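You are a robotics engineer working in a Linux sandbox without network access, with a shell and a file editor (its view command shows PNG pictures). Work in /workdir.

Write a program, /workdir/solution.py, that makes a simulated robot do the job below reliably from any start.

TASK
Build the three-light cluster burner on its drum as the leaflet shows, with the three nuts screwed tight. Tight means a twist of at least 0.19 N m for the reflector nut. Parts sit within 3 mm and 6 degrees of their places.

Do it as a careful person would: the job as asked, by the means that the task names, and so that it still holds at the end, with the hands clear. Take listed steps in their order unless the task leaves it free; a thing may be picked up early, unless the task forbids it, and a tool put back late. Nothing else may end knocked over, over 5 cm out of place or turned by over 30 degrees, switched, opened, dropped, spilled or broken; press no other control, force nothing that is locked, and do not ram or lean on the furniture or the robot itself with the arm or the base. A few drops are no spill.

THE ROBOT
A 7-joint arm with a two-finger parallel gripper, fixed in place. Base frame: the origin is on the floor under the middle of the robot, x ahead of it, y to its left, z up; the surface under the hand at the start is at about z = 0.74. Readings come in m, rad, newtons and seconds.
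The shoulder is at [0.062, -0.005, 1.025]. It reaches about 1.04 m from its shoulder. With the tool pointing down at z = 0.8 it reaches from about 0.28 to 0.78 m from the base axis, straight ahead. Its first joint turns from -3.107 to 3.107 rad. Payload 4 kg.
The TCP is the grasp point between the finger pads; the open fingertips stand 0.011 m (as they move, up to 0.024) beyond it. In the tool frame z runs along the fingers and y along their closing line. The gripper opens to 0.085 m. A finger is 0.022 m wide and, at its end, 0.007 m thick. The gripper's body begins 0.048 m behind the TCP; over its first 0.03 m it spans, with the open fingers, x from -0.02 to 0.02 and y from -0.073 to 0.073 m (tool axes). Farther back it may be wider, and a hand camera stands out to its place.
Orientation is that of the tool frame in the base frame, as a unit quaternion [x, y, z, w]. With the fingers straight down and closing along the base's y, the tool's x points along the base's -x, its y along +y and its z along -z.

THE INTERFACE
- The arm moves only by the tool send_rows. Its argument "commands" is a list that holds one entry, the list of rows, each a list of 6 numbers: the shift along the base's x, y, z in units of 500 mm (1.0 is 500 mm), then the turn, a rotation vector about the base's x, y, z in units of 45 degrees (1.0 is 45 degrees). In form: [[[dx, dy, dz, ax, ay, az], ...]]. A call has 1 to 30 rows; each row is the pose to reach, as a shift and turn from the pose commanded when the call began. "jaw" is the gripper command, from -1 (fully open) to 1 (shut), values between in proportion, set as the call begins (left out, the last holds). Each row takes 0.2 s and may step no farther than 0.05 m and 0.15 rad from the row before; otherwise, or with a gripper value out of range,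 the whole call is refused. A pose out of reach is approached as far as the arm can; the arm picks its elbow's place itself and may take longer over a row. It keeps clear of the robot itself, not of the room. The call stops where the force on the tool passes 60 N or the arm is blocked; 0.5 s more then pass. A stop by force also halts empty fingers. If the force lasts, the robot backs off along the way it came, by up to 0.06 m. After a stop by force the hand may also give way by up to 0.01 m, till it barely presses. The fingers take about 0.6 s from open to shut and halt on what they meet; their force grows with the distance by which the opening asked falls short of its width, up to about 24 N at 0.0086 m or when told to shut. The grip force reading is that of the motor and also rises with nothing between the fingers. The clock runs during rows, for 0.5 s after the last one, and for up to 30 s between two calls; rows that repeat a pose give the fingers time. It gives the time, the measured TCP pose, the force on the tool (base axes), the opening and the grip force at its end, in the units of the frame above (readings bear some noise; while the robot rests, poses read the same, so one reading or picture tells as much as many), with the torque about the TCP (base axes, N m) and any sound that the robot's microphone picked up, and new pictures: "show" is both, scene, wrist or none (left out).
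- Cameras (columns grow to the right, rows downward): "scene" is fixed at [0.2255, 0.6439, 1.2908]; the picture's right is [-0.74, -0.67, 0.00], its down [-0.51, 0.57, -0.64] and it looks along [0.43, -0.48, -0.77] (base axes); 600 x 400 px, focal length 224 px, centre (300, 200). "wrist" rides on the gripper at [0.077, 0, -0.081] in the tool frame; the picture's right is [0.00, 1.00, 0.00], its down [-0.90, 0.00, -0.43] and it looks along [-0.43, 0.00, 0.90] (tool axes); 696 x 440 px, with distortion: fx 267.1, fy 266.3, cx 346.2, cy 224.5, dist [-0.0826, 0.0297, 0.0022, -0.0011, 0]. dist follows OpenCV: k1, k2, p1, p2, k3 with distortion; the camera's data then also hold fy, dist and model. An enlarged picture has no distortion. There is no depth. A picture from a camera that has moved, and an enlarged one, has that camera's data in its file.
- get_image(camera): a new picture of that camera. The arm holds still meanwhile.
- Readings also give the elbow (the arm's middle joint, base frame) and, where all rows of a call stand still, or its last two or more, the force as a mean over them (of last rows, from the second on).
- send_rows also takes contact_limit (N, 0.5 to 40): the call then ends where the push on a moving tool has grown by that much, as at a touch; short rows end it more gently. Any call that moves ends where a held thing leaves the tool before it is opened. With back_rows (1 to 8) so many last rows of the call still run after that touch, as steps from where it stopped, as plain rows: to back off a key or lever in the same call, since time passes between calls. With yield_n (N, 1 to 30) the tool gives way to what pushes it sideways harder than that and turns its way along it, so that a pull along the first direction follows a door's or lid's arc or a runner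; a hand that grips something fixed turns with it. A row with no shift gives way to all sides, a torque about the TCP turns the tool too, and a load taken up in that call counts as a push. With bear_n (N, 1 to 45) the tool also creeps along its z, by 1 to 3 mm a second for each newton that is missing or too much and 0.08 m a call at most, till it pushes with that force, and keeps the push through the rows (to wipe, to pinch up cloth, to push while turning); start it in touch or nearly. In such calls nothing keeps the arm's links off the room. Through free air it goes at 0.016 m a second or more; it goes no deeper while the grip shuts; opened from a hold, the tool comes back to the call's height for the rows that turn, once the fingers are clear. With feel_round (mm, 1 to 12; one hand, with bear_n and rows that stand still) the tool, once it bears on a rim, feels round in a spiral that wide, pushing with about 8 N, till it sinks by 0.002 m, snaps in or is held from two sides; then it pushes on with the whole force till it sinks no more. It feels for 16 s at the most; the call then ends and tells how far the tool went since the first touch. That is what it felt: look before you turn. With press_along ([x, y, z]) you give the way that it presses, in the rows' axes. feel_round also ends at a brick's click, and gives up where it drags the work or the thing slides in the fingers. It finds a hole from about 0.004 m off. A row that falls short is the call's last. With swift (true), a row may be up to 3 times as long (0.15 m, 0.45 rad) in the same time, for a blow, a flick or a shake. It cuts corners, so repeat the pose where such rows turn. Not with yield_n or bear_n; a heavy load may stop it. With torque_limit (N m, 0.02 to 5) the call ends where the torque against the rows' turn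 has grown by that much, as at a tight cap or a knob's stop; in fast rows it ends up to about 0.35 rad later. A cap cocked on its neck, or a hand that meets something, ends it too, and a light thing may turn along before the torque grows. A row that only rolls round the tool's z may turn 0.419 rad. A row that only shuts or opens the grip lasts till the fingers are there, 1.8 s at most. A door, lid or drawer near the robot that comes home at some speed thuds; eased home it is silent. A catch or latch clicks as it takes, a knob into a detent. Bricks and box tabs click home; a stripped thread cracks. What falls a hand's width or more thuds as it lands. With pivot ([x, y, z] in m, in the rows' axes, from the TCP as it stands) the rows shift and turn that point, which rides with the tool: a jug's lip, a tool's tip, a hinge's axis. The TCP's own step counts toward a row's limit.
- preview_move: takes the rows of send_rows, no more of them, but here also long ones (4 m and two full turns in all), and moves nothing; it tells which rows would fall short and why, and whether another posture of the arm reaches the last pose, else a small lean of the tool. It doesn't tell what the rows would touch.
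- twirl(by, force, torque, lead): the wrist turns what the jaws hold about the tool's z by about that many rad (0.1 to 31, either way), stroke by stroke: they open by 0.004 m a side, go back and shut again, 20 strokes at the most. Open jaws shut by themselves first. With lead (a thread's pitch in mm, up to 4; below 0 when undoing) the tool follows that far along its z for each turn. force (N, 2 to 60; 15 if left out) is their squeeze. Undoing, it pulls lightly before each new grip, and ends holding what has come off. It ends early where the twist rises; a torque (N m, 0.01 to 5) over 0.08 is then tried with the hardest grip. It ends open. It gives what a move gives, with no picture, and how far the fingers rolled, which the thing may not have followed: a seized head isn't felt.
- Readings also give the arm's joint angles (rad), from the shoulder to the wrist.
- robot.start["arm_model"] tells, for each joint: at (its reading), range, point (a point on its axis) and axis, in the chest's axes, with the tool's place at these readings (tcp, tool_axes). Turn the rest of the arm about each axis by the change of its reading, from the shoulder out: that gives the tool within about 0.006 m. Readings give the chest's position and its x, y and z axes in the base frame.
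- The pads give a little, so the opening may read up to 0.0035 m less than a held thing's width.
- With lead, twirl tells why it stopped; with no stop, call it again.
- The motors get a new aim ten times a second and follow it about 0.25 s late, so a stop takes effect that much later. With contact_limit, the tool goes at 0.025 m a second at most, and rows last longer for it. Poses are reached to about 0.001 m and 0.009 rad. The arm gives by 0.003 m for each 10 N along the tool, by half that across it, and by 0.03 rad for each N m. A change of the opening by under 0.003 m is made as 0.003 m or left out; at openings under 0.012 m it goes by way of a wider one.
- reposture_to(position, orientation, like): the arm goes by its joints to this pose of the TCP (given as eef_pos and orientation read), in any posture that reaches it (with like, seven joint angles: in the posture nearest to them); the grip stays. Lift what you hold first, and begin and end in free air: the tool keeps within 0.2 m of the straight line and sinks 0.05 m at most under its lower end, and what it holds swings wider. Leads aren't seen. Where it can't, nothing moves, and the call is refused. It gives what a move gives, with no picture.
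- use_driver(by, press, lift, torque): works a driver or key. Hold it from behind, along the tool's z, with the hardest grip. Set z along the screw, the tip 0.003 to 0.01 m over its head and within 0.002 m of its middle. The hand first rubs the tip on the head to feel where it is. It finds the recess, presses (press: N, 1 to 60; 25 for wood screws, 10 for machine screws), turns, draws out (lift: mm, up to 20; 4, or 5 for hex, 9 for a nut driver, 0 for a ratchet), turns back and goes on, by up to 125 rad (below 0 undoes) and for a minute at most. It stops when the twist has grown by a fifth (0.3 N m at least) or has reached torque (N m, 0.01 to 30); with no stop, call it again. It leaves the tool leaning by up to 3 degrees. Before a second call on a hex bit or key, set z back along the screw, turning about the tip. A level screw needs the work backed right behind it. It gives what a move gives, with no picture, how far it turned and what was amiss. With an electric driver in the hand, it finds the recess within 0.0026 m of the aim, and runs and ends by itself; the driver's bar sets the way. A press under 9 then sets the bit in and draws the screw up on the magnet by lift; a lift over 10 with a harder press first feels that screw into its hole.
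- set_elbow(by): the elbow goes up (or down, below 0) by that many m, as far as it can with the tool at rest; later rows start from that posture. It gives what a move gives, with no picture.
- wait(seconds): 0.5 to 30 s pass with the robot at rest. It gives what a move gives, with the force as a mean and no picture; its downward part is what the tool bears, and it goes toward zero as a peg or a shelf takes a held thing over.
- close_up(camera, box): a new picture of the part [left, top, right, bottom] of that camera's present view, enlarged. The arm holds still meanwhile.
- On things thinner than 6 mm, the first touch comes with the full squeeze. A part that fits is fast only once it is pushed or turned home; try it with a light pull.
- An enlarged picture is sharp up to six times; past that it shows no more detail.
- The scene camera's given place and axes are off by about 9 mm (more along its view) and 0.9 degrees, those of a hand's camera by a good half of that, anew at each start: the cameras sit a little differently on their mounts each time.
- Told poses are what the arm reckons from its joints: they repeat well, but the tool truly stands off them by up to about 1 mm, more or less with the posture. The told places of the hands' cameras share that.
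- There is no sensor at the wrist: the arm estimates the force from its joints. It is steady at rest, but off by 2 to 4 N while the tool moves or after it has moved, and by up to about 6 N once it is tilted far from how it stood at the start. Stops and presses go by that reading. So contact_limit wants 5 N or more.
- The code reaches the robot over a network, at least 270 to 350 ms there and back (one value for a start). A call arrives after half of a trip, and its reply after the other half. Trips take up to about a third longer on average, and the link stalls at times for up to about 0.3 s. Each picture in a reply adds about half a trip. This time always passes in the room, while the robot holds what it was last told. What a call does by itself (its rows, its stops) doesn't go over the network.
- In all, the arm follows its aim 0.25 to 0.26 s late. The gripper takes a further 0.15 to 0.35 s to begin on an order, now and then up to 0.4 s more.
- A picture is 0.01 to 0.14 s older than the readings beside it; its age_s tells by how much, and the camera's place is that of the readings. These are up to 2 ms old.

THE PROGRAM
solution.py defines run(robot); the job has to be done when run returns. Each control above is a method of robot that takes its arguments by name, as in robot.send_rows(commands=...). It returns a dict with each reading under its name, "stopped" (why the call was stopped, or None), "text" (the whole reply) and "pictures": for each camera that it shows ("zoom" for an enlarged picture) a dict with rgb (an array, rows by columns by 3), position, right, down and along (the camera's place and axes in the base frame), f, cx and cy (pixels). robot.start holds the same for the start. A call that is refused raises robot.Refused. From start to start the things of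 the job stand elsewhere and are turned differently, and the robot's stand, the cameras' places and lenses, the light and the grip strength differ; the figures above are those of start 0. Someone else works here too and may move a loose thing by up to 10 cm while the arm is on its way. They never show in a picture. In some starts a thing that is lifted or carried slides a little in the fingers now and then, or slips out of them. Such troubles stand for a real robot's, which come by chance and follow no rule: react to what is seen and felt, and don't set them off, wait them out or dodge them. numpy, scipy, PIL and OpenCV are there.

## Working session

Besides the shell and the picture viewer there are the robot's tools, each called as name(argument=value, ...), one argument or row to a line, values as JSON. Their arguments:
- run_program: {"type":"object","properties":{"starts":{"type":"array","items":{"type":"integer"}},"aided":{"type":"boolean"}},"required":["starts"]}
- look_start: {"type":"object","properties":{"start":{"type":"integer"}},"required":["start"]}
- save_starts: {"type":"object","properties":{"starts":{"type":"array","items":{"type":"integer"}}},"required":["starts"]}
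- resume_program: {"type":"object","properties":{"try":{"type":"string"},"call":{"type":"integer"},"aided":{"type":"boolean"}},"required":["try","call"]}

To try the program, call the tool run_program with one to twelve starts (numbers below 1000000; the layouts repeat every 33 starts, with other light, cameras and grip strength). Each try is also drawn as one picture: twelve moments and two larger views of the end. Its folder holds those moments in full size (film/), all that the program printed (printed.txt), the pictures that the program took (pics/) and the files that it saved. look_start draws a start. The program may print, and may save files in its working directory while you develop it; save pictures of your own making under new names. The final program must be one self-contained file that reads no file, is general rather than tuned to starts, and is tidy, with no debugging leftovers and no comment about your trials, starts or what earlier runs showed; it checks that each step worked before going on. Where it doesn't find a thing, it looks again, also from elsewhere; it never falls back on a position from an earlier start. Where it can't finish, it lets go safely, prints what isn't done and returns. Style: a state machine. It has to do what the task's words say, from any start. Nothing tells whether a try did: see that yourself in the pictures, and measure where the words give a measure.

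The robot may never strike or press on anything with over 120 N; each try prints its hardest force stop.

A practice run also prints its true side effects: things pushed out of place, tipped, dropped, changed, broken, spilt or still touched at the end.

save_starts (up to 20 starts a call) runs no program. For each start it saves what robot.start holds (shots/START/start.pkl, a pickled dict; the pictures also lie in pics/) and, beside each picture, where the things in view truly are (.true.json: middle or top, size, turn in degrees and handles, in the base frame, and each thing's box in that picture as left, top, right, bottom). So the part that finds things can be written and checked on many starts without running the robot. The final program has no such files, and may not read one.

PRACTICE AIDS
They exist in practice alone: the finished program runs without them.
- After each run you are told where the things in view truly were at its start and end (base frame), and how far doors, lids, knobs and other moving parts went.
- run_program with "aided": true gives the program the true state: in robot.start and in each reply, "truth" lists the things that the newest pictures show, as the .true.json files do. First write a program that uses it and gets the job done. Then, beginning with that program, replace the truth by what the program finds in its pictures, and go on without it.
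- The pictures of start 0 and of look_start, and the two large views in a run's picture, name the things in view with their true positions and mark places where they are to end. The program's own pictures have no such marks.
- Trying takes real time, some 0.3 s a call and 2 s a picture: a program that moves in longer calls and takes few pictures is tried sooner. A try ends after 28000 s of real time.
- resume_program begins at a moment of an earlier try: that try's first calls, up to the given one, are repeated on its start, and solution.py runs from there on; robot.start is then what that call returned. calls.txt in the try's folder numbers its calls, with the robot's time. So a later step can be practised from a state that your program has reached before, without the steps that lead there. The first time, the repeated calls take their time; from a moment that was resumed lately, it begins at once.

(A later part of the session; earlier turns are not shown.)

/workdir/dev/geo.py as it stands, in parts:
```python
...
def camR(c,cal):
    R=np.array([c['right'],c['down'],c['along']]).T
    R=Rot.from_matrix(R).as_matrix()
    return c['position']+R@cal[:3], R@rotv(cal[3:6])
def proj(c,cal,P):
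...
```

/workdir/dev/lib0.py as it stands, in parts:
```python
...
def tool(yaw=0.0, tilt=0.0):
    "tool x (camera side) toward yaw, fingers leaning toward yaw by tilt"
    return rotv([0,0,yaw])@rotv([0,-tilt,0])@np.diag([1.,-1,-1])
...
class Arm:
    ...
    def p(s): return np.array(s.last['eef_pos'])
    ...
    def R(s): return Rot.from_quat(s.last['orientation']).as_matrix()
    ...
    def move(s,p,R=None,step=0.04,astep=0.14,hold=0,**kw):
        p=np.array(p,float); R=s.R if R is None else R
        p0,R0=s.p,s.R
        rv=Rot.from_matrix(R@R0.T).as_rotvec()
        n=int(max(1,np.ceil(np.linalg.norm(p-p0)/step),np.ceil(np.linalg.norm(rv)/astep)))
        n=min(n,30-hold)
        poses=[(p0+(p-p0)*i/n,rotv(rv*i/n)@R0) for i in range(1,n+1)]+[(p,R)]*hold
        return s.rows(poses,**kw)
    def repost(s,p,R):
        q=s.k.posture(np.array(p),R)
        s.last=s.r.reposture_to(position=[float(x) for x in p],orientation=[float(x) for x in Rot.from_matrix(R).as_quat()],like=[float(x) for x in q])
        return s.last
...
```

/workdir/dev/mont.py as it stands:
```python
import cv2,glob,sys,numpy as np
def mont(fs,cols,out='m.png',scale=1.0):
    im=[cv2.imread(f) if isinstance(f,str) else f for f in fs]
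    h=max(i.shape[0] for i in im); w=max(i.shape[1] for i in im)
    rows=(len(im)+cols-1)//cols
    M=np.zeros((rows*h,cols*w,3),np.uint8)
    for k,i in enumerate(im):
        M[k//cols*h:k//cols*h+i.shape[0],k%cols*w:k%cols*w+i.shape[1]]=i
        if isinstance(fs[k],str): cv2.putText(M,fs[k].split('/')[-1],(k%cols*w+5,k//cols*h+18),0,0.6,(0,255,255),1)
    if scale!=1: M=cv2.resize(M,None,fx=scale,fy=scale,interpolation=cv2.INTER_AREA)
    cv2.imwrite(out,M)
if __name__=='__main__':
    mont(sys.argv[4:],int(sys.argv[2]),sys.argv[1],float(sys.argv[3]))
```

View /workdir/m.png

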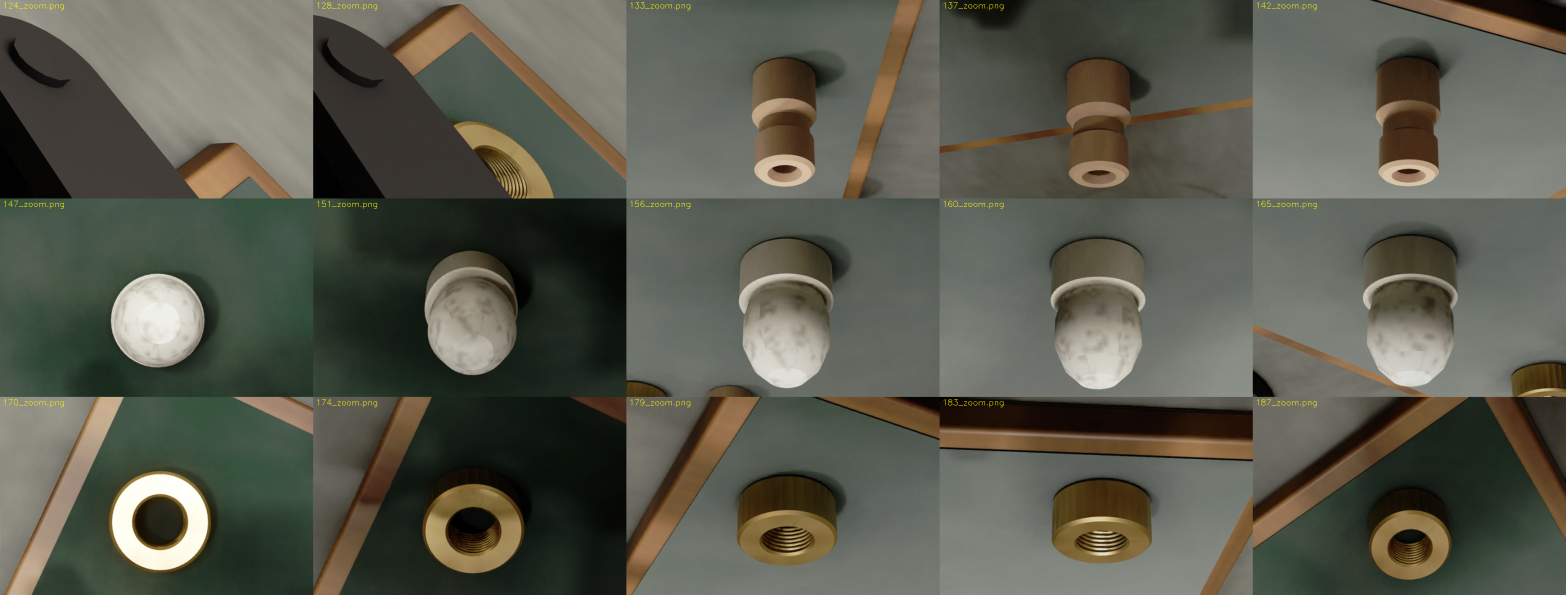

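```bash
mkdir -p /workdir/src; cd /workdir; cat > src/a_head.py <<'E'
"""Builds the three-light cluster burner on its drum.

Order, as on the leaflet: three spacer sleeves, the reflector, three nuts (screwed
tight), the pilot tube, three clay nozzles, three mantles.

All parts are turned shapes, so one edge fit finds them on the table, in the fingers
and on the drum. The hand camera's mounting is calibrated on the drum first.
Lengths are in metres, except the outlines of the parts, which are in millimetres.
"""
from dataclasses import dataclass, field

import cv2
import numpy as np
from scipy.spatial.transform import Rotation

MM = 1e-3
UP = np.array([0.0, 0.0, 1.0])
THIRDS = np.arange(3) * 2 * np.pi / 3


# ---------------------------------------------------------------- geometry

def turn(vector):
    return Rotation.from_rotvec(vector).as_matrix()


def turn_of(matrix):
    return Rotation.from_matrix(matrix).as_rotvec()


def unit(v):
    return v / (np.linalg.norm(v, axis=-1, keepdims=True) + 1e-12)


def heading(angle):
    return np.stack([np.cos(angle), np.sin(angle), np.zeros_like(angle)], -1)


def angle_between(a, b):
    return float(np.arccos(np.clip(unit(a) @ unit(b), -1, 1)))


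def swing(a, b):
    """The shortest turn that takes direction a to direction b."""
    axis = np.cross(a, b)
    if np.linalg.norm(axis) < 1e-9:
        axis = np.cross(a, [0.6, 0.8, 0.0])
    return turn(unit(axis) * angle_between(a, b))


def gap_xy(a, b):
    return float(np.hypot(a[0] - b[0], a[1] - b[1]))


class Pose:
    """A rigid placement: position p and rotation matrix R."""

    def __init__(self, p=(0, 0, 0), R=np.eye(3)):
        self.p = np.array(p, float)
        self.R = np.array(R, float)

    def __matmul__(self, other):
        return Pose(self.p + self.R @ other.p, self.R @ other.R)

    def inverse(self):
        return Pose(-self.R.T @ self.p, self.R.T)

    def apply(self, points):
        return np.asarray(points) @ self.R.T + self.p

    def local(self, points):
        return (np.asarray(points) - self.p) @ self.R

    def shifted(self, by):
        return Pose(self.p + by, self.R)

    def turned(self, rotation, about):
        return Pose(about + rotation @ (self.p - about), rotation @ self.R)

    def toward(self, other, share):
        return Pose(self.p + share * (other.p - self.p),
                    turn(share * turn_of(other.R @ self.R.T)) @ self.R)

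    @property
    def axis(self):
        return self.R[:, 2]


E
cat > src/b_shapes.py <<'E'
# ---------------------------------------------------------------- shapes

class Turned:
    """A solid of revolution. Its outline runs up the outside and down the bore."""

    GRID = 0.1

    def __init__(self, outline, at=(0, 0, 0), hollow=False):
        o = np.array(outline, float)
        self.at = np.array(at, float)
        self.hollow = hollow
        self.outline = o * MM
        self.solid = np.zeros((int(o[:, 1].max() / self.GRID) + 3, int(o[:, 0].max() / self.GRID) + 3), np.uint8)
        cv2.fillPoly(self.solid, [np.round(o / self.GRID + [0, 1]).astype(np.int32)], 1)
        along = unit(np.roll(o, -1, 0) - o)
        outward = np.c_[along[:, 1], -along[:, 0]] * (-1 if hollow else 1)
        rings, walls = [], []
        for i, (r, h) in enumerate(o):
            if r > 0 and along[i] @ along[i - 1] < 0.87:
                a = np.linspace(0, 2 * np.pi, int(26 + r), endpoint=False)
                n = unit(outward[i] + outward[i - 1])
                rings.append(np.c_[r * heading(a) * MM + h * MM * UP + self.at, heading(a + np.pi / 2),
                                   n[0] * heading(a) + n[1] * UP])
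            step = o[(i + 1) % len(o)] - o[i]
            if not hollow and step[1] > 1.4:
                count = int(np.linalg.norm(step) / 1.4)
                for share in (np.arange(count) + 0.5) / count:
                    walls.append([*(o[i] + share * step) * MM, *outward[i]])
        self.rings = np.vstack(rings)
        self.walls = np.array(walls).reshape(-1, 4)

    def contains(self, points):
        q = (points - self.at) / (self.GRID * MM)
        r = np.minimum(np.hypot(q[..., 0], q[..., 1]) + 0.5, self.solid.shape[1] - 1).astype(int)
        h = np.clip(q[..., 2] + 1.5, 0, self.solid.shape[0] - 1).astype(int)
        return self.solid[h, r] > 0

    def edges(self, eye):
        """Rows of (point, tangent, outward normal): the rings, and the contour seen from eye."""
        e = eye - self.at
        r, h, nr, nh = self.walls.T
        cosine = (r - nh * (e[2] - h) / nr) / max(np.hypot(e[0], e[1]), 1e-6)
        r, h, nr, nh, cosine = (v[np.abs(cosine) < 0.97, None] for v in (r, h, nr, nh, cosine))
        rows = [self.rings]
        for side in (-1, 1):
            out = heading(np.arctan2(e[1], e[0]) + side * np.arccos(cosine[:, 0]))
            rows.append(np.c_[r * out + h * UP + self.at, nr * UP - nh * out, nr * out + nh * UP])
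        return np.vstack(rows)


class Shape:
    """Turned bodies joined into one rigid thing; hollow bodies are holes through it."""

    def __init__(self, *bodies):
        self.bodies = bodies
        self.height = max(b.outline[:, 1].max() for b in bodies)
        self.radius = bodies[0].outline[:, 0].max()

    def contains(self, points):
        inside = np.zeros(points.shape[:-1], bool)
        for body in self.bodies:
            inside = inside & ~body.contains(points) if body.hollow else inside | body.contains(points)
        return inside

    def edges(self, eye):
        return np.vstack([b.edges(eye) for b in self.bodies])


POST_CIRCLE = 0.045
POSTS = POST_CIRCLE * heading(THIRDS)
POST = [(3.1, 35), (6.2, 35), (6.2, 67), (5.2, 69), (5.2, 80), (4.3, 81), (3.1, 81)]
DRUM = Shape(Turned([(0, 0), (74, 0), (74, 9), (70, 14), (58, 14), (58, 35), (7.4, 35), (6.5, 34), (6.5, 26),
                     (0, 26)]), *[Turned(POST, at) for at in POSTS])
SLEEVE = Shape(Turned([(6.5, 1), (7.4, 0), (9.4, 0), (10, 0.6), (10, 19.4), (9.4, 20), (7.4, 20), (6.5, 19)]))
REFLECTOR = Shape(Turned([(7, 0), (70, 0), (70, 3), (68, 4), (11, 4), (11, 23.5), (10.4, 24), (8, 24), (7, 23)]),
                  *[Turned([(0, 0), (7, 0), (7, 4), (0, 4)], at, hollow=True) for at in POSTS])
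NUT = Shape(Turned([(6.3, 0.7), (7, 0), (12, 0), (12.9, 0.9), (12.9, 11.1), (12, 12), (7, 12), (6.3, 11.3)]))
PILOT = Shape(Turned([(0, 0), (5, 0), (6, 1), (6, 70), (9, 70), (9, 87), (7, 91.5), (4, 94), (0, 94)]))
HOLDER = Shape(Turned([(7, 0), (13, 0), (13, 24), (7, 24)]))
NOZZLE = Shape(Turned([(5.5, 1), (6.5, 0), (8.4, 0), (9, 0.6), (9, 15), (6.8, 17), (6.8, 20), (8, 22), (8, 31),
                       (7, 32), (4.3, 32), (3, 30.5), (3, 14), (5.5, 14)]))
MANTLE = Shape(Turned([(8.4, 1), (9.4, 0), (13.5, 0), (14, 0.5), (14, 11.5), (13.5, 12), (11, 12), (12.4, 19),
                       (12.4, 26), (9.4, 34), (5, 39.5), (0, 40), (0, 11), (8.4, 11)]))


E
cat > src/c_vision.py <<'E'
# ---------------------------------------------------------------- pictures and the edge fit

RAY_STEPS = 0.4 * MM * 1.105 ** np.arange(60)
CAMERA_IN_TOOL = Pose([0.0776, 0.0002, -0.0811],
                      np.array([[0, 1, 0], [-0.90265, 0, -0.43037], [-0.43037, 0, 0.90265]]).T)


def fingertip(opening):
    """How far the fingertips stand beyond the TCP."""
    return np.sqrt(0.057 ** 2 - (opening / 2 - 0.005) ** 2) - 0.0324


class Fingers:
    """The gripper as a thing that hides others, in the tool's frame."""

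    def __init__(self, opening):
        self.half, self.tip = opening / 2, fingertip(opening)

    def contains(self, points):
        x, out, back = np.abs(points[..., 0]), np.abs(points[..., 1]) - self.half, self.tip - points[..., 2]
        return (out > 0.0008) & (out < 0.009 + 0.5 * back) & (back > -0.001) & (x < 0.0125)


class View:
    """An undistorted picture of the hand camera, with its colour gradients."""

    def __init__(self, picture, opening, mount):
        self.rgb = picture["rgb"]
        self.f, self.centre = picture["f"], np.array([picture["cx"], picture["cy"]])
        self.size = np.array(self.rgb.shape[1::-1])
        axes = np.array([picture["right"], picture["down"], picture["along"]]).T
        self.told = Pose(picture["position"], Rotation.from_matrix(axes).as_matrix())
        self.camera = self.told @ mount
        self.tool = self.told @ CAMERA_IN_TOOL.inverse()
        self.fingers = Fingers(opening)
        smooth = cv2.GaussianBlur(np.sqrt(self.rgb.astype(np.float32) + 12) * 22, (0, 0), 0.9)
        self.slopes = cv2.Sobel(smooth, -1, 1, 0) / 8, cv2.Sobel(smooth, -1, 0, 1) / 8

    def pixel(self, in_camera):
        return self.centre + self.f * in_camera[..., :2] / np.maximum(in_camera[..., 2:], 1e-3)

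    def project(self, points):
        return self.pixel(self.camera.local(points))

    def shows(self, pixels, margin=2):
        return np.all((pixels > margin) & (pixels < self.size - 1 - margin), -1)

    def on_level(self, pixels, z):
        """Where the rays through these pixels meet the level z."""
        rays = np.concatenate([(pixels - self.centre) / self.f, np.ones_like(pixels[..., :1])], -1) @ self.camera.R.T
        return self.camera.p + rays * ((z - self.camera.p[2]) / np.minimum(rays[..., 2:], -1e-3))

    def sample(self, image, pixels):
        return cv2.remap(image, pixels.astype(np.float32), None, cv2.INTER_LINEAR)

    def edge_strength(self, pixels, normals):
        """0 to 1: how clearly an edge runs across these normals at these pixels."""
        gx, gy = (self.sample(s, pixels) for s in self.slopes)
        nx, ny = normals[..., :1], normals[..., 1:]
        across = np.sqrt(((gx * nx + gy * ny) ** 2).sum(-1))
        along = np.sqrt(((gx * ny - gy * nx) ** 2).sum(-1))
        clear = np.maximum(across - 1.5 * along - 0.5, 0)
        return clear / (clear + 7)

    def visible_edges(self, shape, pose, others=()):
        """Points and tangents, in the shape's frame, of its edges that this view shows."""
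        eye = pose.local(self.camera.p)
        rows = shape.edges(eye)
        rows = rows[self.shows(self.project(pose.apply(rows[:, :3])))]
        start = rows[:, :3] + 0.25 * MM * rows[:, 6:]
        rays = start[:, None] + unit(eye - start)[:, None] * RAY_STEPS[:, None]
        hidden = shape.contains(rays).any(1)
        rows, rays = rows[~hidden], pose.apply(rays[~hidden])
        hidden = np.zeros(len(rows), bool)
        for other, place in [(self.fingers, self.tool), *others]:
            hidden |= other.contains(place.local(rays)).any(1)
        return rows[~hidden, :3], rows[~hidden, 3:6]

    def outline(self, in_camera, points, tangents):
        """Pixels and unit normals of edge points of a shape that stands at in_camera."""
        pixels = self.pixel(in_camera.apply(points))
        along = unit(self.pixel(in_camera.apply(points + 1e-4 * tangents)) - pixels)
        return pixels, np.c_[-along[:, 1], along[:, 0]]


def solve_edges(sightings, place, spread, reach):
    """Finds the parameters x for which modelled edges lie on the pictures' edges.

    sightings: (view, points, tangents); place(x): the shape's pose in each view's camera;
    spread: how far each parameter may be expected from zero; reach: search width in metres.
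    """
    spread = np.asarray(spread, float)
    x = np.zeros(len(spread))
    for width in (reach, reach / 3):
        poses = place(x)
        nudged = [place(x + 1e-5 * e) for e in np.eye(len(x))]
        blocks = []
        for k, (view, points, tangents) in enumerate(sightings):
            if len(points) < 8:
                continue
            pixels, normals = view.outline(poses[k], points, tangents)
            span = max(width * view.f / np.linalg.norm(poses[k].p), 3.0)
            offsets = np.arange(-np.ceil(span), np.ceil(span) + 0.25, 0.5)
            s = view.edge_strength(pixels[:, None] + offsets[:, None] * normals[:, None], normals[:, None])
            left, middle, right = s[:, :-2], s[:, 1:-1], s[:, 2:]
            peaks = np.where((middle > left) & (middle >= right), middle, 0)
            where = offsets[1:-1] + 0.25 * np.clip((left - right) / np.minimum(left + right - 2 * middle, -1e-6), -1, 1)
            slope = np.stack([((view.pixel(n[k].apply(points)) - pixels) * normals).sum(1) for n in nudged], 1) / 1e-5
            blocks.append((peaks ** 2, where, slope * spread, span))
        step = np.zeros(len(x))
        for share in np.geomspace(0.5, 0.12, 9):
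            lhs, rhs = np.eye(len(x)), -x / spread
            for peaks, where, slope, span in blocks:
                sigma = max(share * span, 0.8)
                near = peaks * np.exp(-0.5 * ((where - (slope @ step)[:, None]) / sigma) ** 2)
                total = near.sum(1)
                weight = total / (total + 0.08) / (sigma ** 2 * 4)
                lhs = lhs + slope.T @ (slope * weight[:, None])
                rhs = rhs + slope.T @ (weight * (near * where).sum(1) / (total + 1e-9))
            step = np.linalg.solve(lhs, rhs)
        x = x + step * spread
    return x


def support(view, shape, pose, others=()):
    """0 to 1: how well the picture's edges bear out a shape at this pose."""
    points, tangents = view.visible_edges(shape, pose, others)
    if len(points) < 20:
        return 0.0
    pixels, normals = view.outline(view.camera.inverse() @ pose, points, tangents)
    offsets = np.linspace(-1, 1, 5)[:, None] * max(0.7, 0.15 * MM * view.f / np.linalg.norm(pose.p - view.camera.p))
    return float(view.edge_strength(pixels[:, None] + offsets * normals[:, None], normals[:, None]).max(1).mean())


def slide(view, shape, pose, shifts, others=()):
    """Scores the shape at each of these shifts from its pose."""
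    points, tangents = view.visible_edges(shape, pose, others)
    if len(points) < 20:
        return np.zeros(len(shifts))
    keep = slice(None, None, max(1, len(points) // 110))
    _, normals = view.outline(view.camera.inverse() @ pose, points[keep], tangents[keep])
    pixels = view.project(pose.apply(points[keep]) + shifts[:, None])
    return view.edge_strength(pixels, normals).mean(1)


def grid(half, step, axes=np.eye(3)[:2]):
    ticks = np.arange(-round(half / step), round(half / step) + 1) * step
    return np.stack(np.meshgrid(ticks, ticks), -1).reshape(-1, 2) @ np.asarray(axes)


def fit(views, shape, pose, spread, reach=1.5 * MM, frame=np.eye(3), others=()):
    """Refines a pose. spread: expected error along and about the axes of frame."""
    middle = pose.apply(UP * shape.height / 2)

    def moved(x):
        return pose.turned(turn(frame @ x[3:]), middle).shifted(frame @ x[:3])

    sightings = [(v, *v.visible_edges(shape, pose, others)) for v in views]
    inward = [v.camera.inverse() for v in views]
    return moved(solve_edges(sightings, lambda x: [i @ moved(x) for i in inward], np.maximum(spread, 1e-7), reach))


E
cat > dev/build.sh <<'E'
#!/bin/bash
cd /workdir; cat src/[a-y]_*.py > dev/core.py
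E
chmod +x dev/build.sh; dev/build.sh
cat > dev/viz.py <<'E'
import sys; sys.path.insert(0,'/workdir/dev')
from core import *
from mont import mont
import pickle,json,glob
def overlay(view,items,k=1,others=(),text=None):
    im=cv2.resize(view.rgb[:,:,::-1].copy(),None,fx=k,fy=k,interpolation=cv2.INTER_CUBIC)
    for shape,pose in items:
        P,T=view.visible_edges(shape,pose,others)
        for u in view.project(pose.apply(P)):
            cv2.circle(im,tuple(int(round(x*16)) for x in (u+0.5)*k-0.5),14,(255,0,255),-1,cv2.LINE_AA,4)
    if text: cv2.putText(im,text,(5,im.shape[0]-8),0,0.55,(0,255,255),1)
    return im
def crop(view,im,P,half,k=1,size=380):
    u=(view.project(P)+0.5)*k; h=half*view.f/np.linalg.norm(P-view.camera.p)*k
    M=np.array([[size/2/h,0,size/2-u[0]*size/2/h],[0,size/2/h,size/2-u[1]*size/2/h]])
    return cv2.warpAffine(im,M,(size,size),flags=cv2.INTER_AREA)
E
cat > dev/geo4.py <<'E'
from viz import *
D=pickle.load(open('runs/007_start0/geo.pkl','rb'))
x=np.load('dev/cal1.npy'); mount=Pose(x[:3],turn(x[3:6]))
S={'drum':DRUM,'enamel reflector':REFLECTOR,'pilot tube':PILOT,'spacer sleeve':SLEEVE,'clay nozzle':NOZZLE,'round mantle':MANTLE,'reflector nut':NUT}
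FIT=[]
for i,(n,P,c,r) in enumerate(D):
    v=View(c,0.085,mount); s=S[n]; oth=[]
    if n=='drum': pose=Pose([x[6],x[7],x[8]-0.081],turn([0,0,x[9]]))
    else: pose=Pose([P[0],P[1],0.7495],turn([0,0,np.radians(5+90)]))
    if n=='pilot tube': oth=[(HOLDER,pose)]
    g=grid(0.004,0.0003); pose=pose.shifted(g[slide(v,s,pose,g,oth).argmax()])
    pose=fit([v],s,pose,[.002,.002,.001,0,0,0.05],others=oth)
    FIT.append((n,v,pose,oth))
if __name__=='__main__':
    ims=[]
    for i in (0,11,13,14,17,18,19,21,23,26,27,28,30,31,32,35,36,38):
        n,v,pose,oth=FIT[i]; s=S[n]
        im=overlay(v,[(s,pose)]+([(HOLDER,pose)] if oth else []),2)
        ims.append(crop(v,im,pose.apply(UP*s.height/2),max(s.radius*1.1,s.height*0.62,0.016),2,size=320))
        print(i,n,pose.p.round(4),round(support(v,s,pose),2))
    mont(ims,6)
E
python3 dev/geo4.py
```

```text
0 drum [0.4587 0.3674 0.7382] 0.71
11 drum [0.458  0.3671 0.7383] 0.69
13 enamel reflector [0.514  0.5799 0.7466] 0.69
14 enamel reflector [0.5148 0.5809 0.7462] 0.75
17 pilot tube [0.4856 0.7394 0.7483] 0.47
18 pilot tube [0.4868 0.7412 0.7489] 0.45
19 pilot tube [0.4854 0.7419 0.7489] 0.45
21 spacer sleeve [0.3804 0.573  0.7486] 0.74
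23 spacer sleeve [0.38   0.5737 0.7485] 0.77
26 clay nozzle [0.4019 0.0188 0.7477] 0.61
27 clay nozzle [0.4032 0.0156 0.7474] 0.6
28 clay nozzle [0.4037 0.0201 0.7481] 0.6
30 round mantle [0.4557 0.1795 0.7483] 0.64
31 round mantle [0.4548 0.1791 0.7487] 0.5
32 round mantle [0.4569 0.1782 0.7491] 0.44
35 reflector nut [0.5392 0.2245 0.7478] 0.7
36 reflector nut [0.5378 0.224  0.7478] 0.71
38 reflector nut [0.5378 0.2225 0.7492] 0.71
```

View /workdir/m.png

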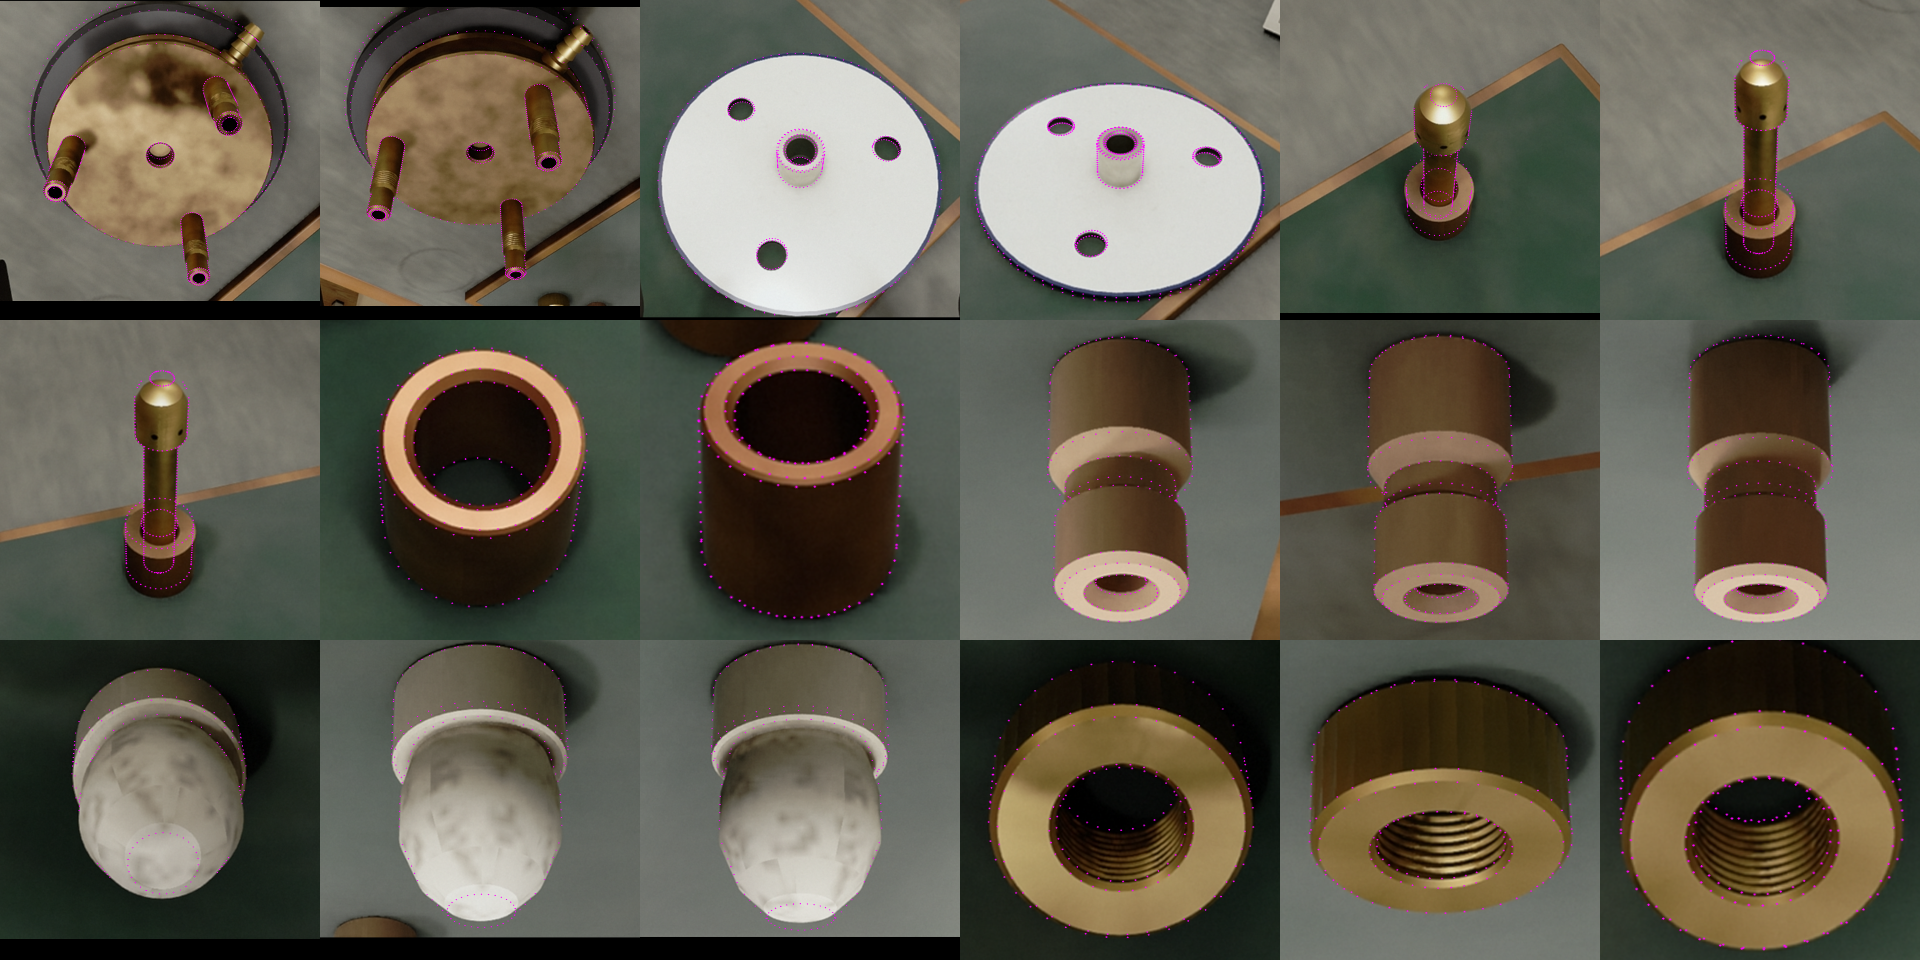

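```bash
cd /workdir; cat > dev/geo5.py <<'E'
from geo4 import *
from scipy.optimize import minimize
def refine(name,idx,make,p0,steps=(0.4,0.2,0.1,0.05),extra=None,lim=1.0,zs=0.004):
    p=dict(p0)
    F=[[FIT[i][1],FIT[i][2]] for i in idx]
    def score(p):
        shapes=make(p); t=0
        for v,pose in F:
            for s in shapes:
                P,T=v.visible_edges(s,pose,[(o,pose) for o in shapes if o is not s])
                if len(P)==0: continue
                u,n=v.outline(v.camera.inverse()@pose,P,T)
                e=v.edge_strength(u[:,None],n[:,None]); t+=(e**2-0.08).sum()
        return t
    for st in steps:
        for rep in range(2):
            shapes=make(p)
            for f in F: f[1]=fit([f[0]],shapes[0],f[1],[.002,.002,zs,0.003,0.003,0.02],others=[(o,f[1]) for o in shapes[1:]],reach=0.001)
            b=score(p)
            for k in p:
                for sg in (1,-1):
                    while abs(p[k]+sg*st-p0[k])<=lim:
                        q=dict(p); q[k]+=sg*st; s=score(q)
                        if s>b+0.3: p,b=q,s
                        else: break
    print(name,{k:round(v,2) for k,v in p.items()},round(b),[f[1].p.round(4).tolist() for f in F],flush=True)
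    return p,F
class NS(dict): __getattr__=dict.__getitem__
def W(f): return lambda p:f(NS(p))
which=sys.argv[1:]
ims=[]
def show(make,p,F,n=2):
    shapes=make(p); s=shapes[0]
    for v,pose in F[-n:]:
        im=v.rgb[:,:,::-1].copy(); im=cv2.resize(im,None,fx=3,fy=3,interpolation=cv2.INTER_CUBIC)
        for s_ in shapes:
            P,T=v.visible_edges(s_,pose,[(o,pose) for o in shapes if o is not s_])
            for u in v.project(pose.apply(P)): cv2.circle(im,tuple(int(round(x*16)) for x in (u+0.5)*3-0.5),28,(255,0,255),-1,cv2.LINE_AA,4)
        ims.append(crop(v,im,pose.apply(UP*s.height/2),max(s.radius*1.1,s.height*0.55,0.016),3,size=450))
m=W(lambda p:[Shape(Turned([(p.a,20-p.d),(p.b,0),(p.c,0),(10,20-p.e),(10,p.e),(p.c,20),(p.b,20),(p.a,p.d)]))])
p,F=refine('sleeve',[20,21,22,23],m,dict(a=6.5,b=7.4,c=9.4,d=19,e=19.4),lim=0.4)
m=W(lambda p:[Shape(Turned([(p.a,12-p.d),(p.b,0),(p.c,0),(p.o,12-p.e),(p.o,p.e),(p.c,12),(p.b,12),(p.a,p.d)]))])
p,F=refine('nut',[34,35,36,37,38],m,dict(a=6.3,b=7.1,c=12.1,d=11.3,e=11.1,o=12.9),lim=0.4)
m=W(lambda p:[Shape(Turned([(5.5, 1), (6.5, 0), (8.4, 0), (9, p.z), (9, p.a), (p.w, p.b), (p.w, p.c), (p.t, p.d), (p.t, p.e),(p.f, 32), (p.g, 32), (p.h, p.i), (p.h, 14), (5.5, 14)]))])
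p,F=refine('nozzle',[26,27,28],m,dict(z=0.6,a=14.5,w=6.8,b=17,c=20,t=8,d=21.5,e=31,f=7,g=4.3,h=3,i=30.5),lim=0.9); show(m,p,F,1)
m=W(lambda p:[Shape(Turned([(8.4, 1), (9.4, 0), (13.5, 0), (14, 0.5), (14, p.a), (p.b, p.c), (p.d, p.c), (p.e, p.f),(p.g, p.h), (p.i, p.j), (p.k, 40), (0, 40), (0, 11), (8.4, 11)]))])
p,F=refine('mantle',[29,30,31,32,33],m,dict(a=11.5,b=13.5,c=12,d=11,e=12.4,f=19,g=12.4,h=26,i=9.6,j=34,k=5),lim=2.5); show(m,p,F)
m=W(lambda p:[Shape(Turned([(0, 0), (5, 0), (p.s, 1), (p.s, p.a), (9, p.a), (9, p.b), (p.c, p.d), (p.e, 94), (0, 94)])),Shape(Turned([(p.i, 0), (p.o, 0), (p.o, p.h), (p.i, p.h)]))])
for i in (17,18,19): FIT[i]=(FIT[i][0],FIT[i][1],FIT[i][2].shifted([0,0,-0.002]))
p,F=refine('pilot',[17,18,19],m,dict(s=5.8,a=73,b=88,c=7,d=92,e=3,i=7,o=13,h=24),lim=4,steps=(1,0.5,0.2,0.1),zs=0.002); show(m,p,F)
m=W(lambda p:[Shape(Turned([(p.i, 0), (70, 0), (70, p.a), (p.b, p.t), (p.h, p.t), (p.h, 23.5), (p.h-0.5, 24), (p.j, 24), (p.i, 23)]),*[Turned([(0, 0), (p.r, 0), (p.r, p.t), (0, p.t)], at, hollow=True) for at in POSTS])])
p,F=refine('reflector',[12,13,14,15],m,dict(i=7,a=3,b=68,t=4,h=11,j=8,r=7),lim=1.5); show(m,p,F,1)
m=W(lambda p:[Shape(Turned([(0, 0), (p.A, 0), (p.A, p.B), (p.C, p.D), (58, p.D), (p.E, p.F),(p.G,p.F), (p.H, p.F-1), (p.H, p.I),(0, p.I)]), *[Turned([(p.a, p.F), (p.b, p.F), (p.b, p.c), (p.d, p.e), (p.d, p.f), (p.g, 81), (p.a, 81)], at) for at in POSTS])])
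p,F=refine('drum',[0,2,4,6,7,8,11],m,dict(A=73.5,B=11,C=70,D=14.5,E=58,F=35,G=7.4,H=6.5,I=26,a=3.1,b=6.2,c=67,d=5.2,e=69,f=80,g=4.3),lim=1.6); show(m,p,F,2)
mont(ims,4)
E
time python3 dev/geo5.py
```

```text
sleeve {'a': 6.65, 'b': 7.55, 'c': 9.55, 'd': 19, 'e': 19.45} 389 [[0.3802, 0.5728, 0.7471], [0.3811, 0.574, 0.7461], [0.3817, 0.5745, 0.7474], [0.3804, 0.5757, 0.7466]]
nut {'a': 6.55, 'b': 7.1, 'c': 12.1, 'd': 11.3, 'e': 11.15, 'o': 12.9} 430 [[0.5401, 0.2251, 0.7464], [0.5387, 0.2241, 0.7467], [0.537, 0.2235, 0.7472], [0.5401, 0.2216, 0.7477], [0.5373, 0.2217, 0.7482]]
nozzle {'z': 0.6, 'a': 14.1, 'w': 6.8, 'b': 16.9, 'c': 19.8, 't': 8, 'd': 21.9, 'e': 31, 'f': 7, 'g': 4.5, 'h': 2.3, 'i': 30.65} 293 [[0.4005, 0.0186, 0.747], [0.4031, 0.0153, 0.7473], [0.4026, 0.0224, 0.747]]
mantle {'a': 12.6, 'b': 13.85, 'c': 12.75, 'd': 10.7, 'e': 12.4, 'f': 19.4, 'g': 12.3, 'h': 27.4, 'i': 9.7, 'j': 34, 'k': 3.75} 316 [[0.4566, 0.1801, 0.7479], [0.4554, 0.1793, 0.7472], [0.4542, 0.1787, 0.748], [0.4569, 0.1773, 0.7486], [0.4546, 0.1819, 0.7485]]
pilot {'s': 5.9, 'a': 73.9, 'b': 88.5, 'c': 7, 'd': 92, 'e': 3.5, 'i': 7.8, 'o': 14, 'h': 23.8} 389 [[0.4855, 0.7389, 0.7451], [0.4873, 0.7415, 0.7444], [0.4858, 0.7424, 0.7444]]
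reflector {'i': 7, 'a': 2.2, 'b': 68, 't': 4.05, 'h': 10.55, 'j': 8, 'r': 7} 1118 [[0.513, 0.5786, 0.7471], [0.514, 0.5799, 0.7463], [0.514, 0.5799, 0.7474], [0.5135, 0.5802, 0.7478]]
drum {'A': 72.4, 'B': 11.2, 'C': 69.6, 'D': 13.9, 'E': 57.75, 'F': 34.7, 'G': 7.4, 'H': 6.1, 'I': 24.4, 'a': 3.05, 'b': 6.2, 'c': 67.0, 'd': 5.2, 'e': 68.75, 'f': 80.05, 'g': 4.3} 3526 [[0.4586, 0.3674, 0.7386], [0.4595, 0.3687, 0.7385], [0.4595, 0.3677, 0.7388], [0.4593, 0.3676, 0.7397], [0.4589, 0.3673, 0.7395], [0.4584, 0.3673, 0.7395], [0.458, 0.3672, 0.7387]]
real	0m28.565s
user	0m28.401s
sys	0m0.364s
```

View /workdir/m.png

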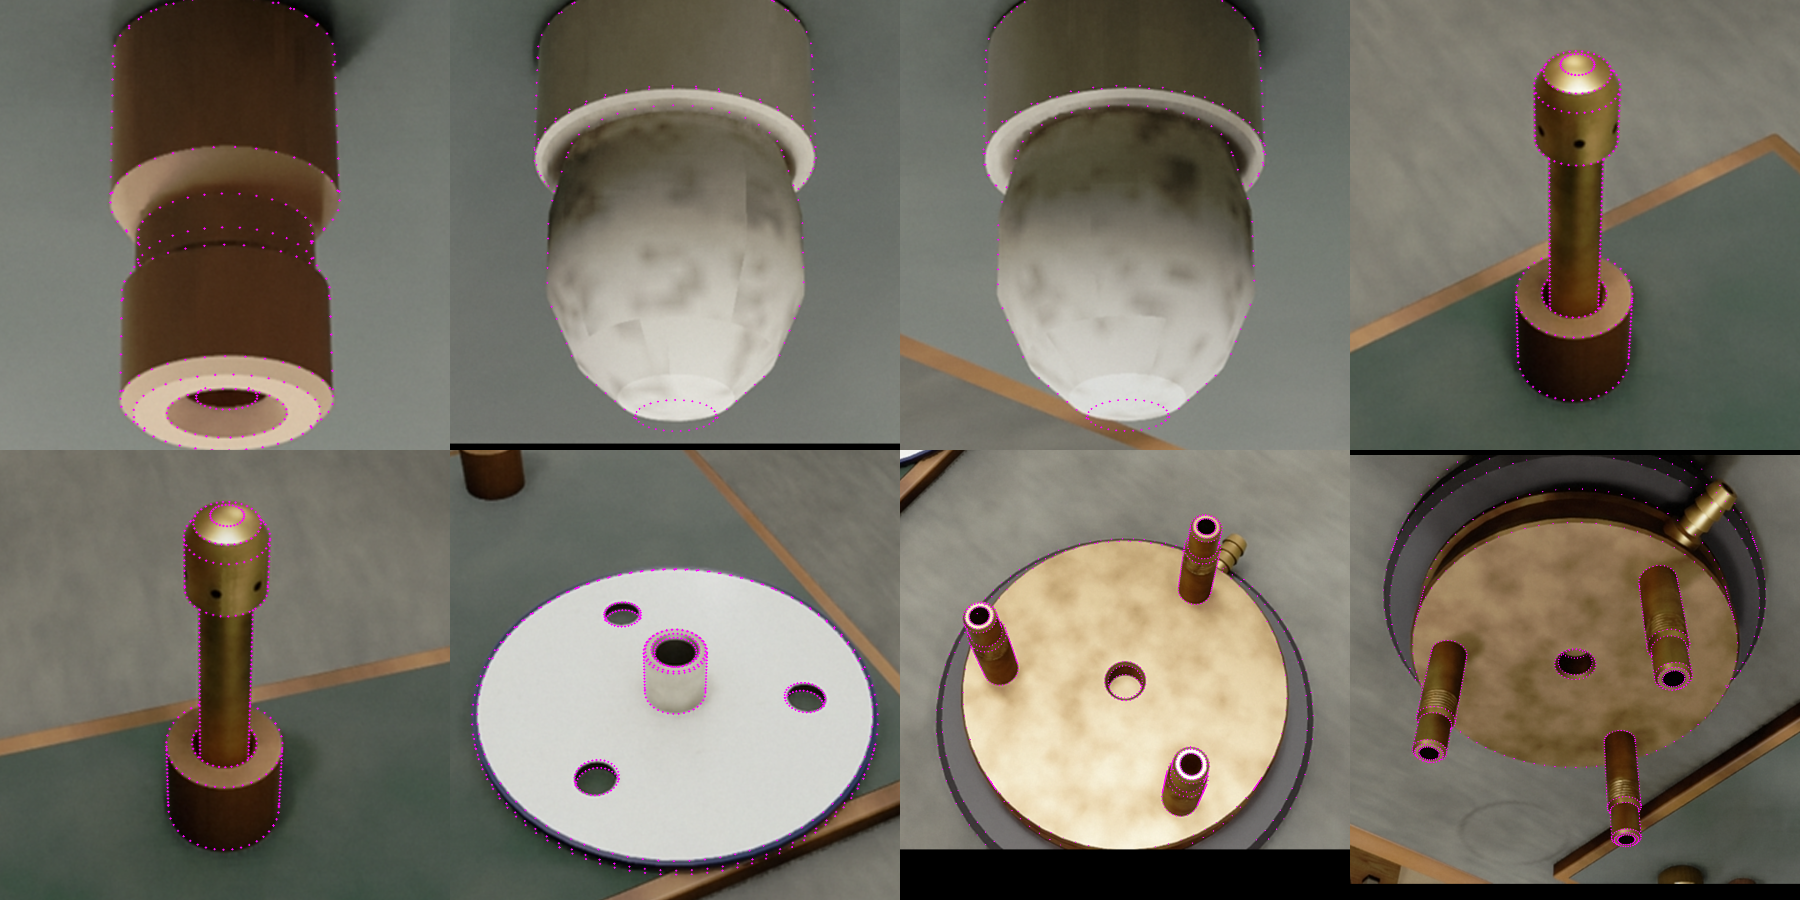

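```bash
cd /workdir; python3 - <<'E'
import re
s=open('src/b_shapes.py').read()
i=s.index('POST = [')
s=s[:i]+'''POST = [(3.05, 35), (6.2, 35), (6.2, 67), (5.2, 68.8), (5.2, 80.1), (4.3, 81), (3.05, 81)]
DRUM = Shape(Turned([(0, 0), (72.4, 0), (72.4, 11.2), (69.6, 14), (57.8, 14), (57.8, 35), (7.4, 35), (6.2, 33.8),
                     (6.2, 25), (0, 25)]), *[Turned(POST, at) for at in POSTS])
SLEEVE = Shape(Turned([(6.55, 1), (7.5, 0), (9.45, 0), (9.95, 0.55), (9.95, 19.45), (9.45, 20), (7.5, 20), (6.55, 19)]))
REFLECTOR = Shape(Turned([(7, 0), (69, 0), (69, 3), (67.4, 4), (10.5, 4), (10.5, 24), (8, 24), (7, 23)]),
                  *[Turned([(0, 0), (7, 0), (7, 4), (0, 4)], at, hollow=True) for at in POSTS])
NUT = Shape(Turned([(6.5, 0.7), (7.1, 0), (12.1, 0), (12.9, 0.85), (12.9, 11.15), (12.1, 12), (7.1, 12), (6.5, 11.3)]))
PILOT = Shape(Turned([(0, 0), (4.9, 0), (5.9, 1), (5.9, 74), (9, 74), (9, 88.5), (7, 92), (3.5, 94), (0, 94)]))
HOLDER = Shape(Turned([(7.8, 0), (14, 0), (14, 24), (7.8, 24)]))
NOZZLE = Shape(Turned([(5.5, 1), (6.5, 0), (8.5, 0), (9, 0.5), (9, 14), (6.8, 17), (6.8, 19.8), (8, 22), (8, 31),
                       (7, 32), (4.5, 32), (2.8, 30.3), (2.8, 13), (5.5, 13)]))
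MANTLE = Shape(Turned([(8.4, 1), (9.4, 0), (13.5, 0), (13.9, 0.5), (13.9, 12.2), (13.3, 12.8), (10.7, 12.8),
                       (12.35, 19.5), (12.35, 27), (9.7, 34), (5.4, 38.6), (0, 38.6), (0, 11), (8.4, 11)]))


'''
open('src/b_shapes.py','w').write(s)
E
dev/build.sh; cat > dev/geo6.py <<'E'
from geo4 import *
from scipy.optimize import least_squares
M=[]
for i,(n,v,pose,oth) in enumerate(FIT):
    if i in (24,25,16): continue
    s=S[n]
    for _ in range(2): pose=fit([v],s,pose,[.004,.004,.004,0.003,0.003,0.02],others=[(o,pose) for o,_ in oth],reach=0.001)
    M.append((n,v,v.camera.local(pose.apply(UP*s.height*0.7)),s.height*0.7+(0.74 if n=='drum' else 0.75),support(v,s,pose)))
names=list(S)
def res(x):
    m=Pose(x[:3],turn(x[3:6])); o=[]
    for n,v,q,h,sp in M:
        k=names.index(n); sc=1+x[7+3*k+2]*(k>0)
        o.append((v.told@m).apply(q*sc)-[x[7+3*k],x[8+3*k],h+x[6]])
    return np.r_[np.concatenate(o)*1000,x[9]]
x0=np.r_[x[:6],0,np.concatenate([[*[f[2].p for f in FIT if f[0]==n][-1][:2],0] for n in names])]
r=least_squares(res,x0,x_scale=1e-3,loss='soft_l1',f_scale=0.5)
print(r.x[:7].round(5)); 
for k,n in enumerate(names): print(n,r.x[7+3*k:10+3*k].round(4))
for m,e in zip(M,r.fun[:-1].reshape(-1,3)): print(m[0],e.round(1),round(m[4],2))
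E
python3 dev/geo6.py
```

```text
[-0.00355 -0.00502 -0.00218  0.0024   0.01501  0.00183 -0.0001 ]
drum [ 0.4588  0.3678 -0.    ]
enamel reflector [ 5.128e-01  5.785e-01 -1.000e-04]
pilot tube [ 0.4841  0.737  -0.0225]
spacer sleeve [ 0.38    0.5725 -0.0074]
clay nozzle [ 0.4042  0.019  -0.0201]
round mantle [ 0.4563  0.1799 -0.0089]
reflector nut [ 0.5396  0.2247 -0.0134]
drum [ 0.1 -0.  -0.4] 0.75
drum [ 0.1 -0.  -0.4] 0.79
drum [ 0.4  0.3 -0.5] 0.8
drum [ 0.1 -0.1 -0.4] 0.8
drum [ 0.2  0.3 -0.2] 0.75
drum [-0.1 -0.1 -0.3] 0.78
drum [0.1 0.2 0.6] 0.83
drum [-0.3 -0.4  0.2] 0.82
drum [-0.8 -0.4  0.3] 0.83
drum [-0.5 -0.3  0. ] 0.82
drum [1.  0.8 0.8] 0.8
drum [-0.2 -0.  -0.5] 0.73
enamel reflector [ 0.1 -0.1  0.4] 0.83
enamel reflector [ 0.1  0.2 -0.8] 0.77
enamel reflector [-0.1 -0.  -0.2] 0.8
enamel reflector [-0.1 -0.   0.2] 0.78
pilot tube [-0.3 -0.3  0.7] 0.5
pilot tube [ 0.1  0.  -0.1] 0.53
pilot tube [ 0.1  0.2 -0.1] 0.53
spacer sleeve [-0.1  0.   0.6] 0.81
spacer sleeve [ 0.1 -0.2 -0.9] 0.76
spacer sleeve [0.3 0.1 0.4] 0.77
spacer sleeve [-0.3  0.  -0.3] 0.76
clay nozzle [-0.  -0.1 -0. ] 0.7
clay nozzle [-0.   0.2 -0.1] 0.68
clay nozzle [ 0.1 -0.1 -0.5] 0.7
round mantle [-0.1  0.1  1.4] 0.58
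round mantle [ 0.  -0.   0.4] 0.63
round mantle [ 0.  -0.1  0.1] 0.64
round mantle [ 0.3 -0.5 -0. ] 0.59
round mantle [-0.3  0.5 -0.2] 0.59
reflector nut [0.1 0.4 0.1] 0.82
reflector nut [0.1 0.1 0.1] 0.73
reflector nut [-0.3  0.1 -0.3] 0.72
reflector nut [ 0.2 -0.2 -0.1] 0.73
reflector nut [-0.2 -0.4  2. ] 0.74
```

```bash
cd /workdir; cat dev/lib0.py > solution.py; cat >> solution.py <<'E'
def run(robot):
    a=Arm(robot)
    sc=robot.start['pictures']['scene']
    r=a.repost([0.45,0.3,1.0],tool(0.6,0.0))
    D=[]
    def shot(tag):
        u,v=project(sc,a.p+[0,0,0.09])
        z=robot.close_up(camera='scene',box=[float(u-150),float(max(0,v-100)),float(u+150),float(max(0,v-100)+200)])['pictures']['zoom']
        D.append((tag,z,{k:a.last[k] for k in('eef_pos','orientation','opening')}))
    P=[0.47,0.36,1.12]
    yaw=np.arctan2(0.36-0.6439,0.47-0.2255)
    a.move(P,tool(yaw,0),hold=2); shot('front')
    for j in (0.0,0.5):
        r=a.move(P,tool(yaw,0),hold=6,jaw=j); print(r['opening'],r['grasp_force']); shot('front')
    a.move(P,tool(yaw+np.pi/2,0),hold=2); shot('side')
    # jaw map, wrist pictures
    a.move([0.5,0.12,0.9],tool(0.3,0),hold=1)
    for j in (-1,-0.5,0,0.3,0.6,0.8,1):
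        r=a.move(a.p,a.R,hold=0,jaw=j); print(j,r['time'],r['opening'],r['grasp_force'])
        z=robot.close_up(camera='wrist',box=[146,187,546,440])['pictures']['zoom']
        D.append(('w',z,{k:a.last[k] for k in('eef_pos','orientation','opening')}))
    for j,xy in ((1,(0.62,0.0)),(0.45,(0.62,0.0)),(0,(0.62,0.0)),(0.45,(0.50,0.10))):
        a.move([*xy,0.81],tool(0.0,0),hold=2,jaw=j)
        r=a.move([*xy,0.78],tool(0.0,0),hold=2,jaw=j)
        print('before',r['eef_pos'],r['force'])
        r=a.move([*xy,0.755],a.R,step=0.002,contact_limit=6); print(r['text'])
        r=a.last=robot.wait(seconds=0.5); print('wait',r['eef_pos'],r['force'],r['opening'])
        p=a.p
        r=a.move(p+[0,0,0.02],a.R,hold=2); print('up',np.array(r['eef_pos'])-p,r['force'])
    pickle.dump(D,open('grip.pkl','wb'))
E
```

```text
(no output)
```

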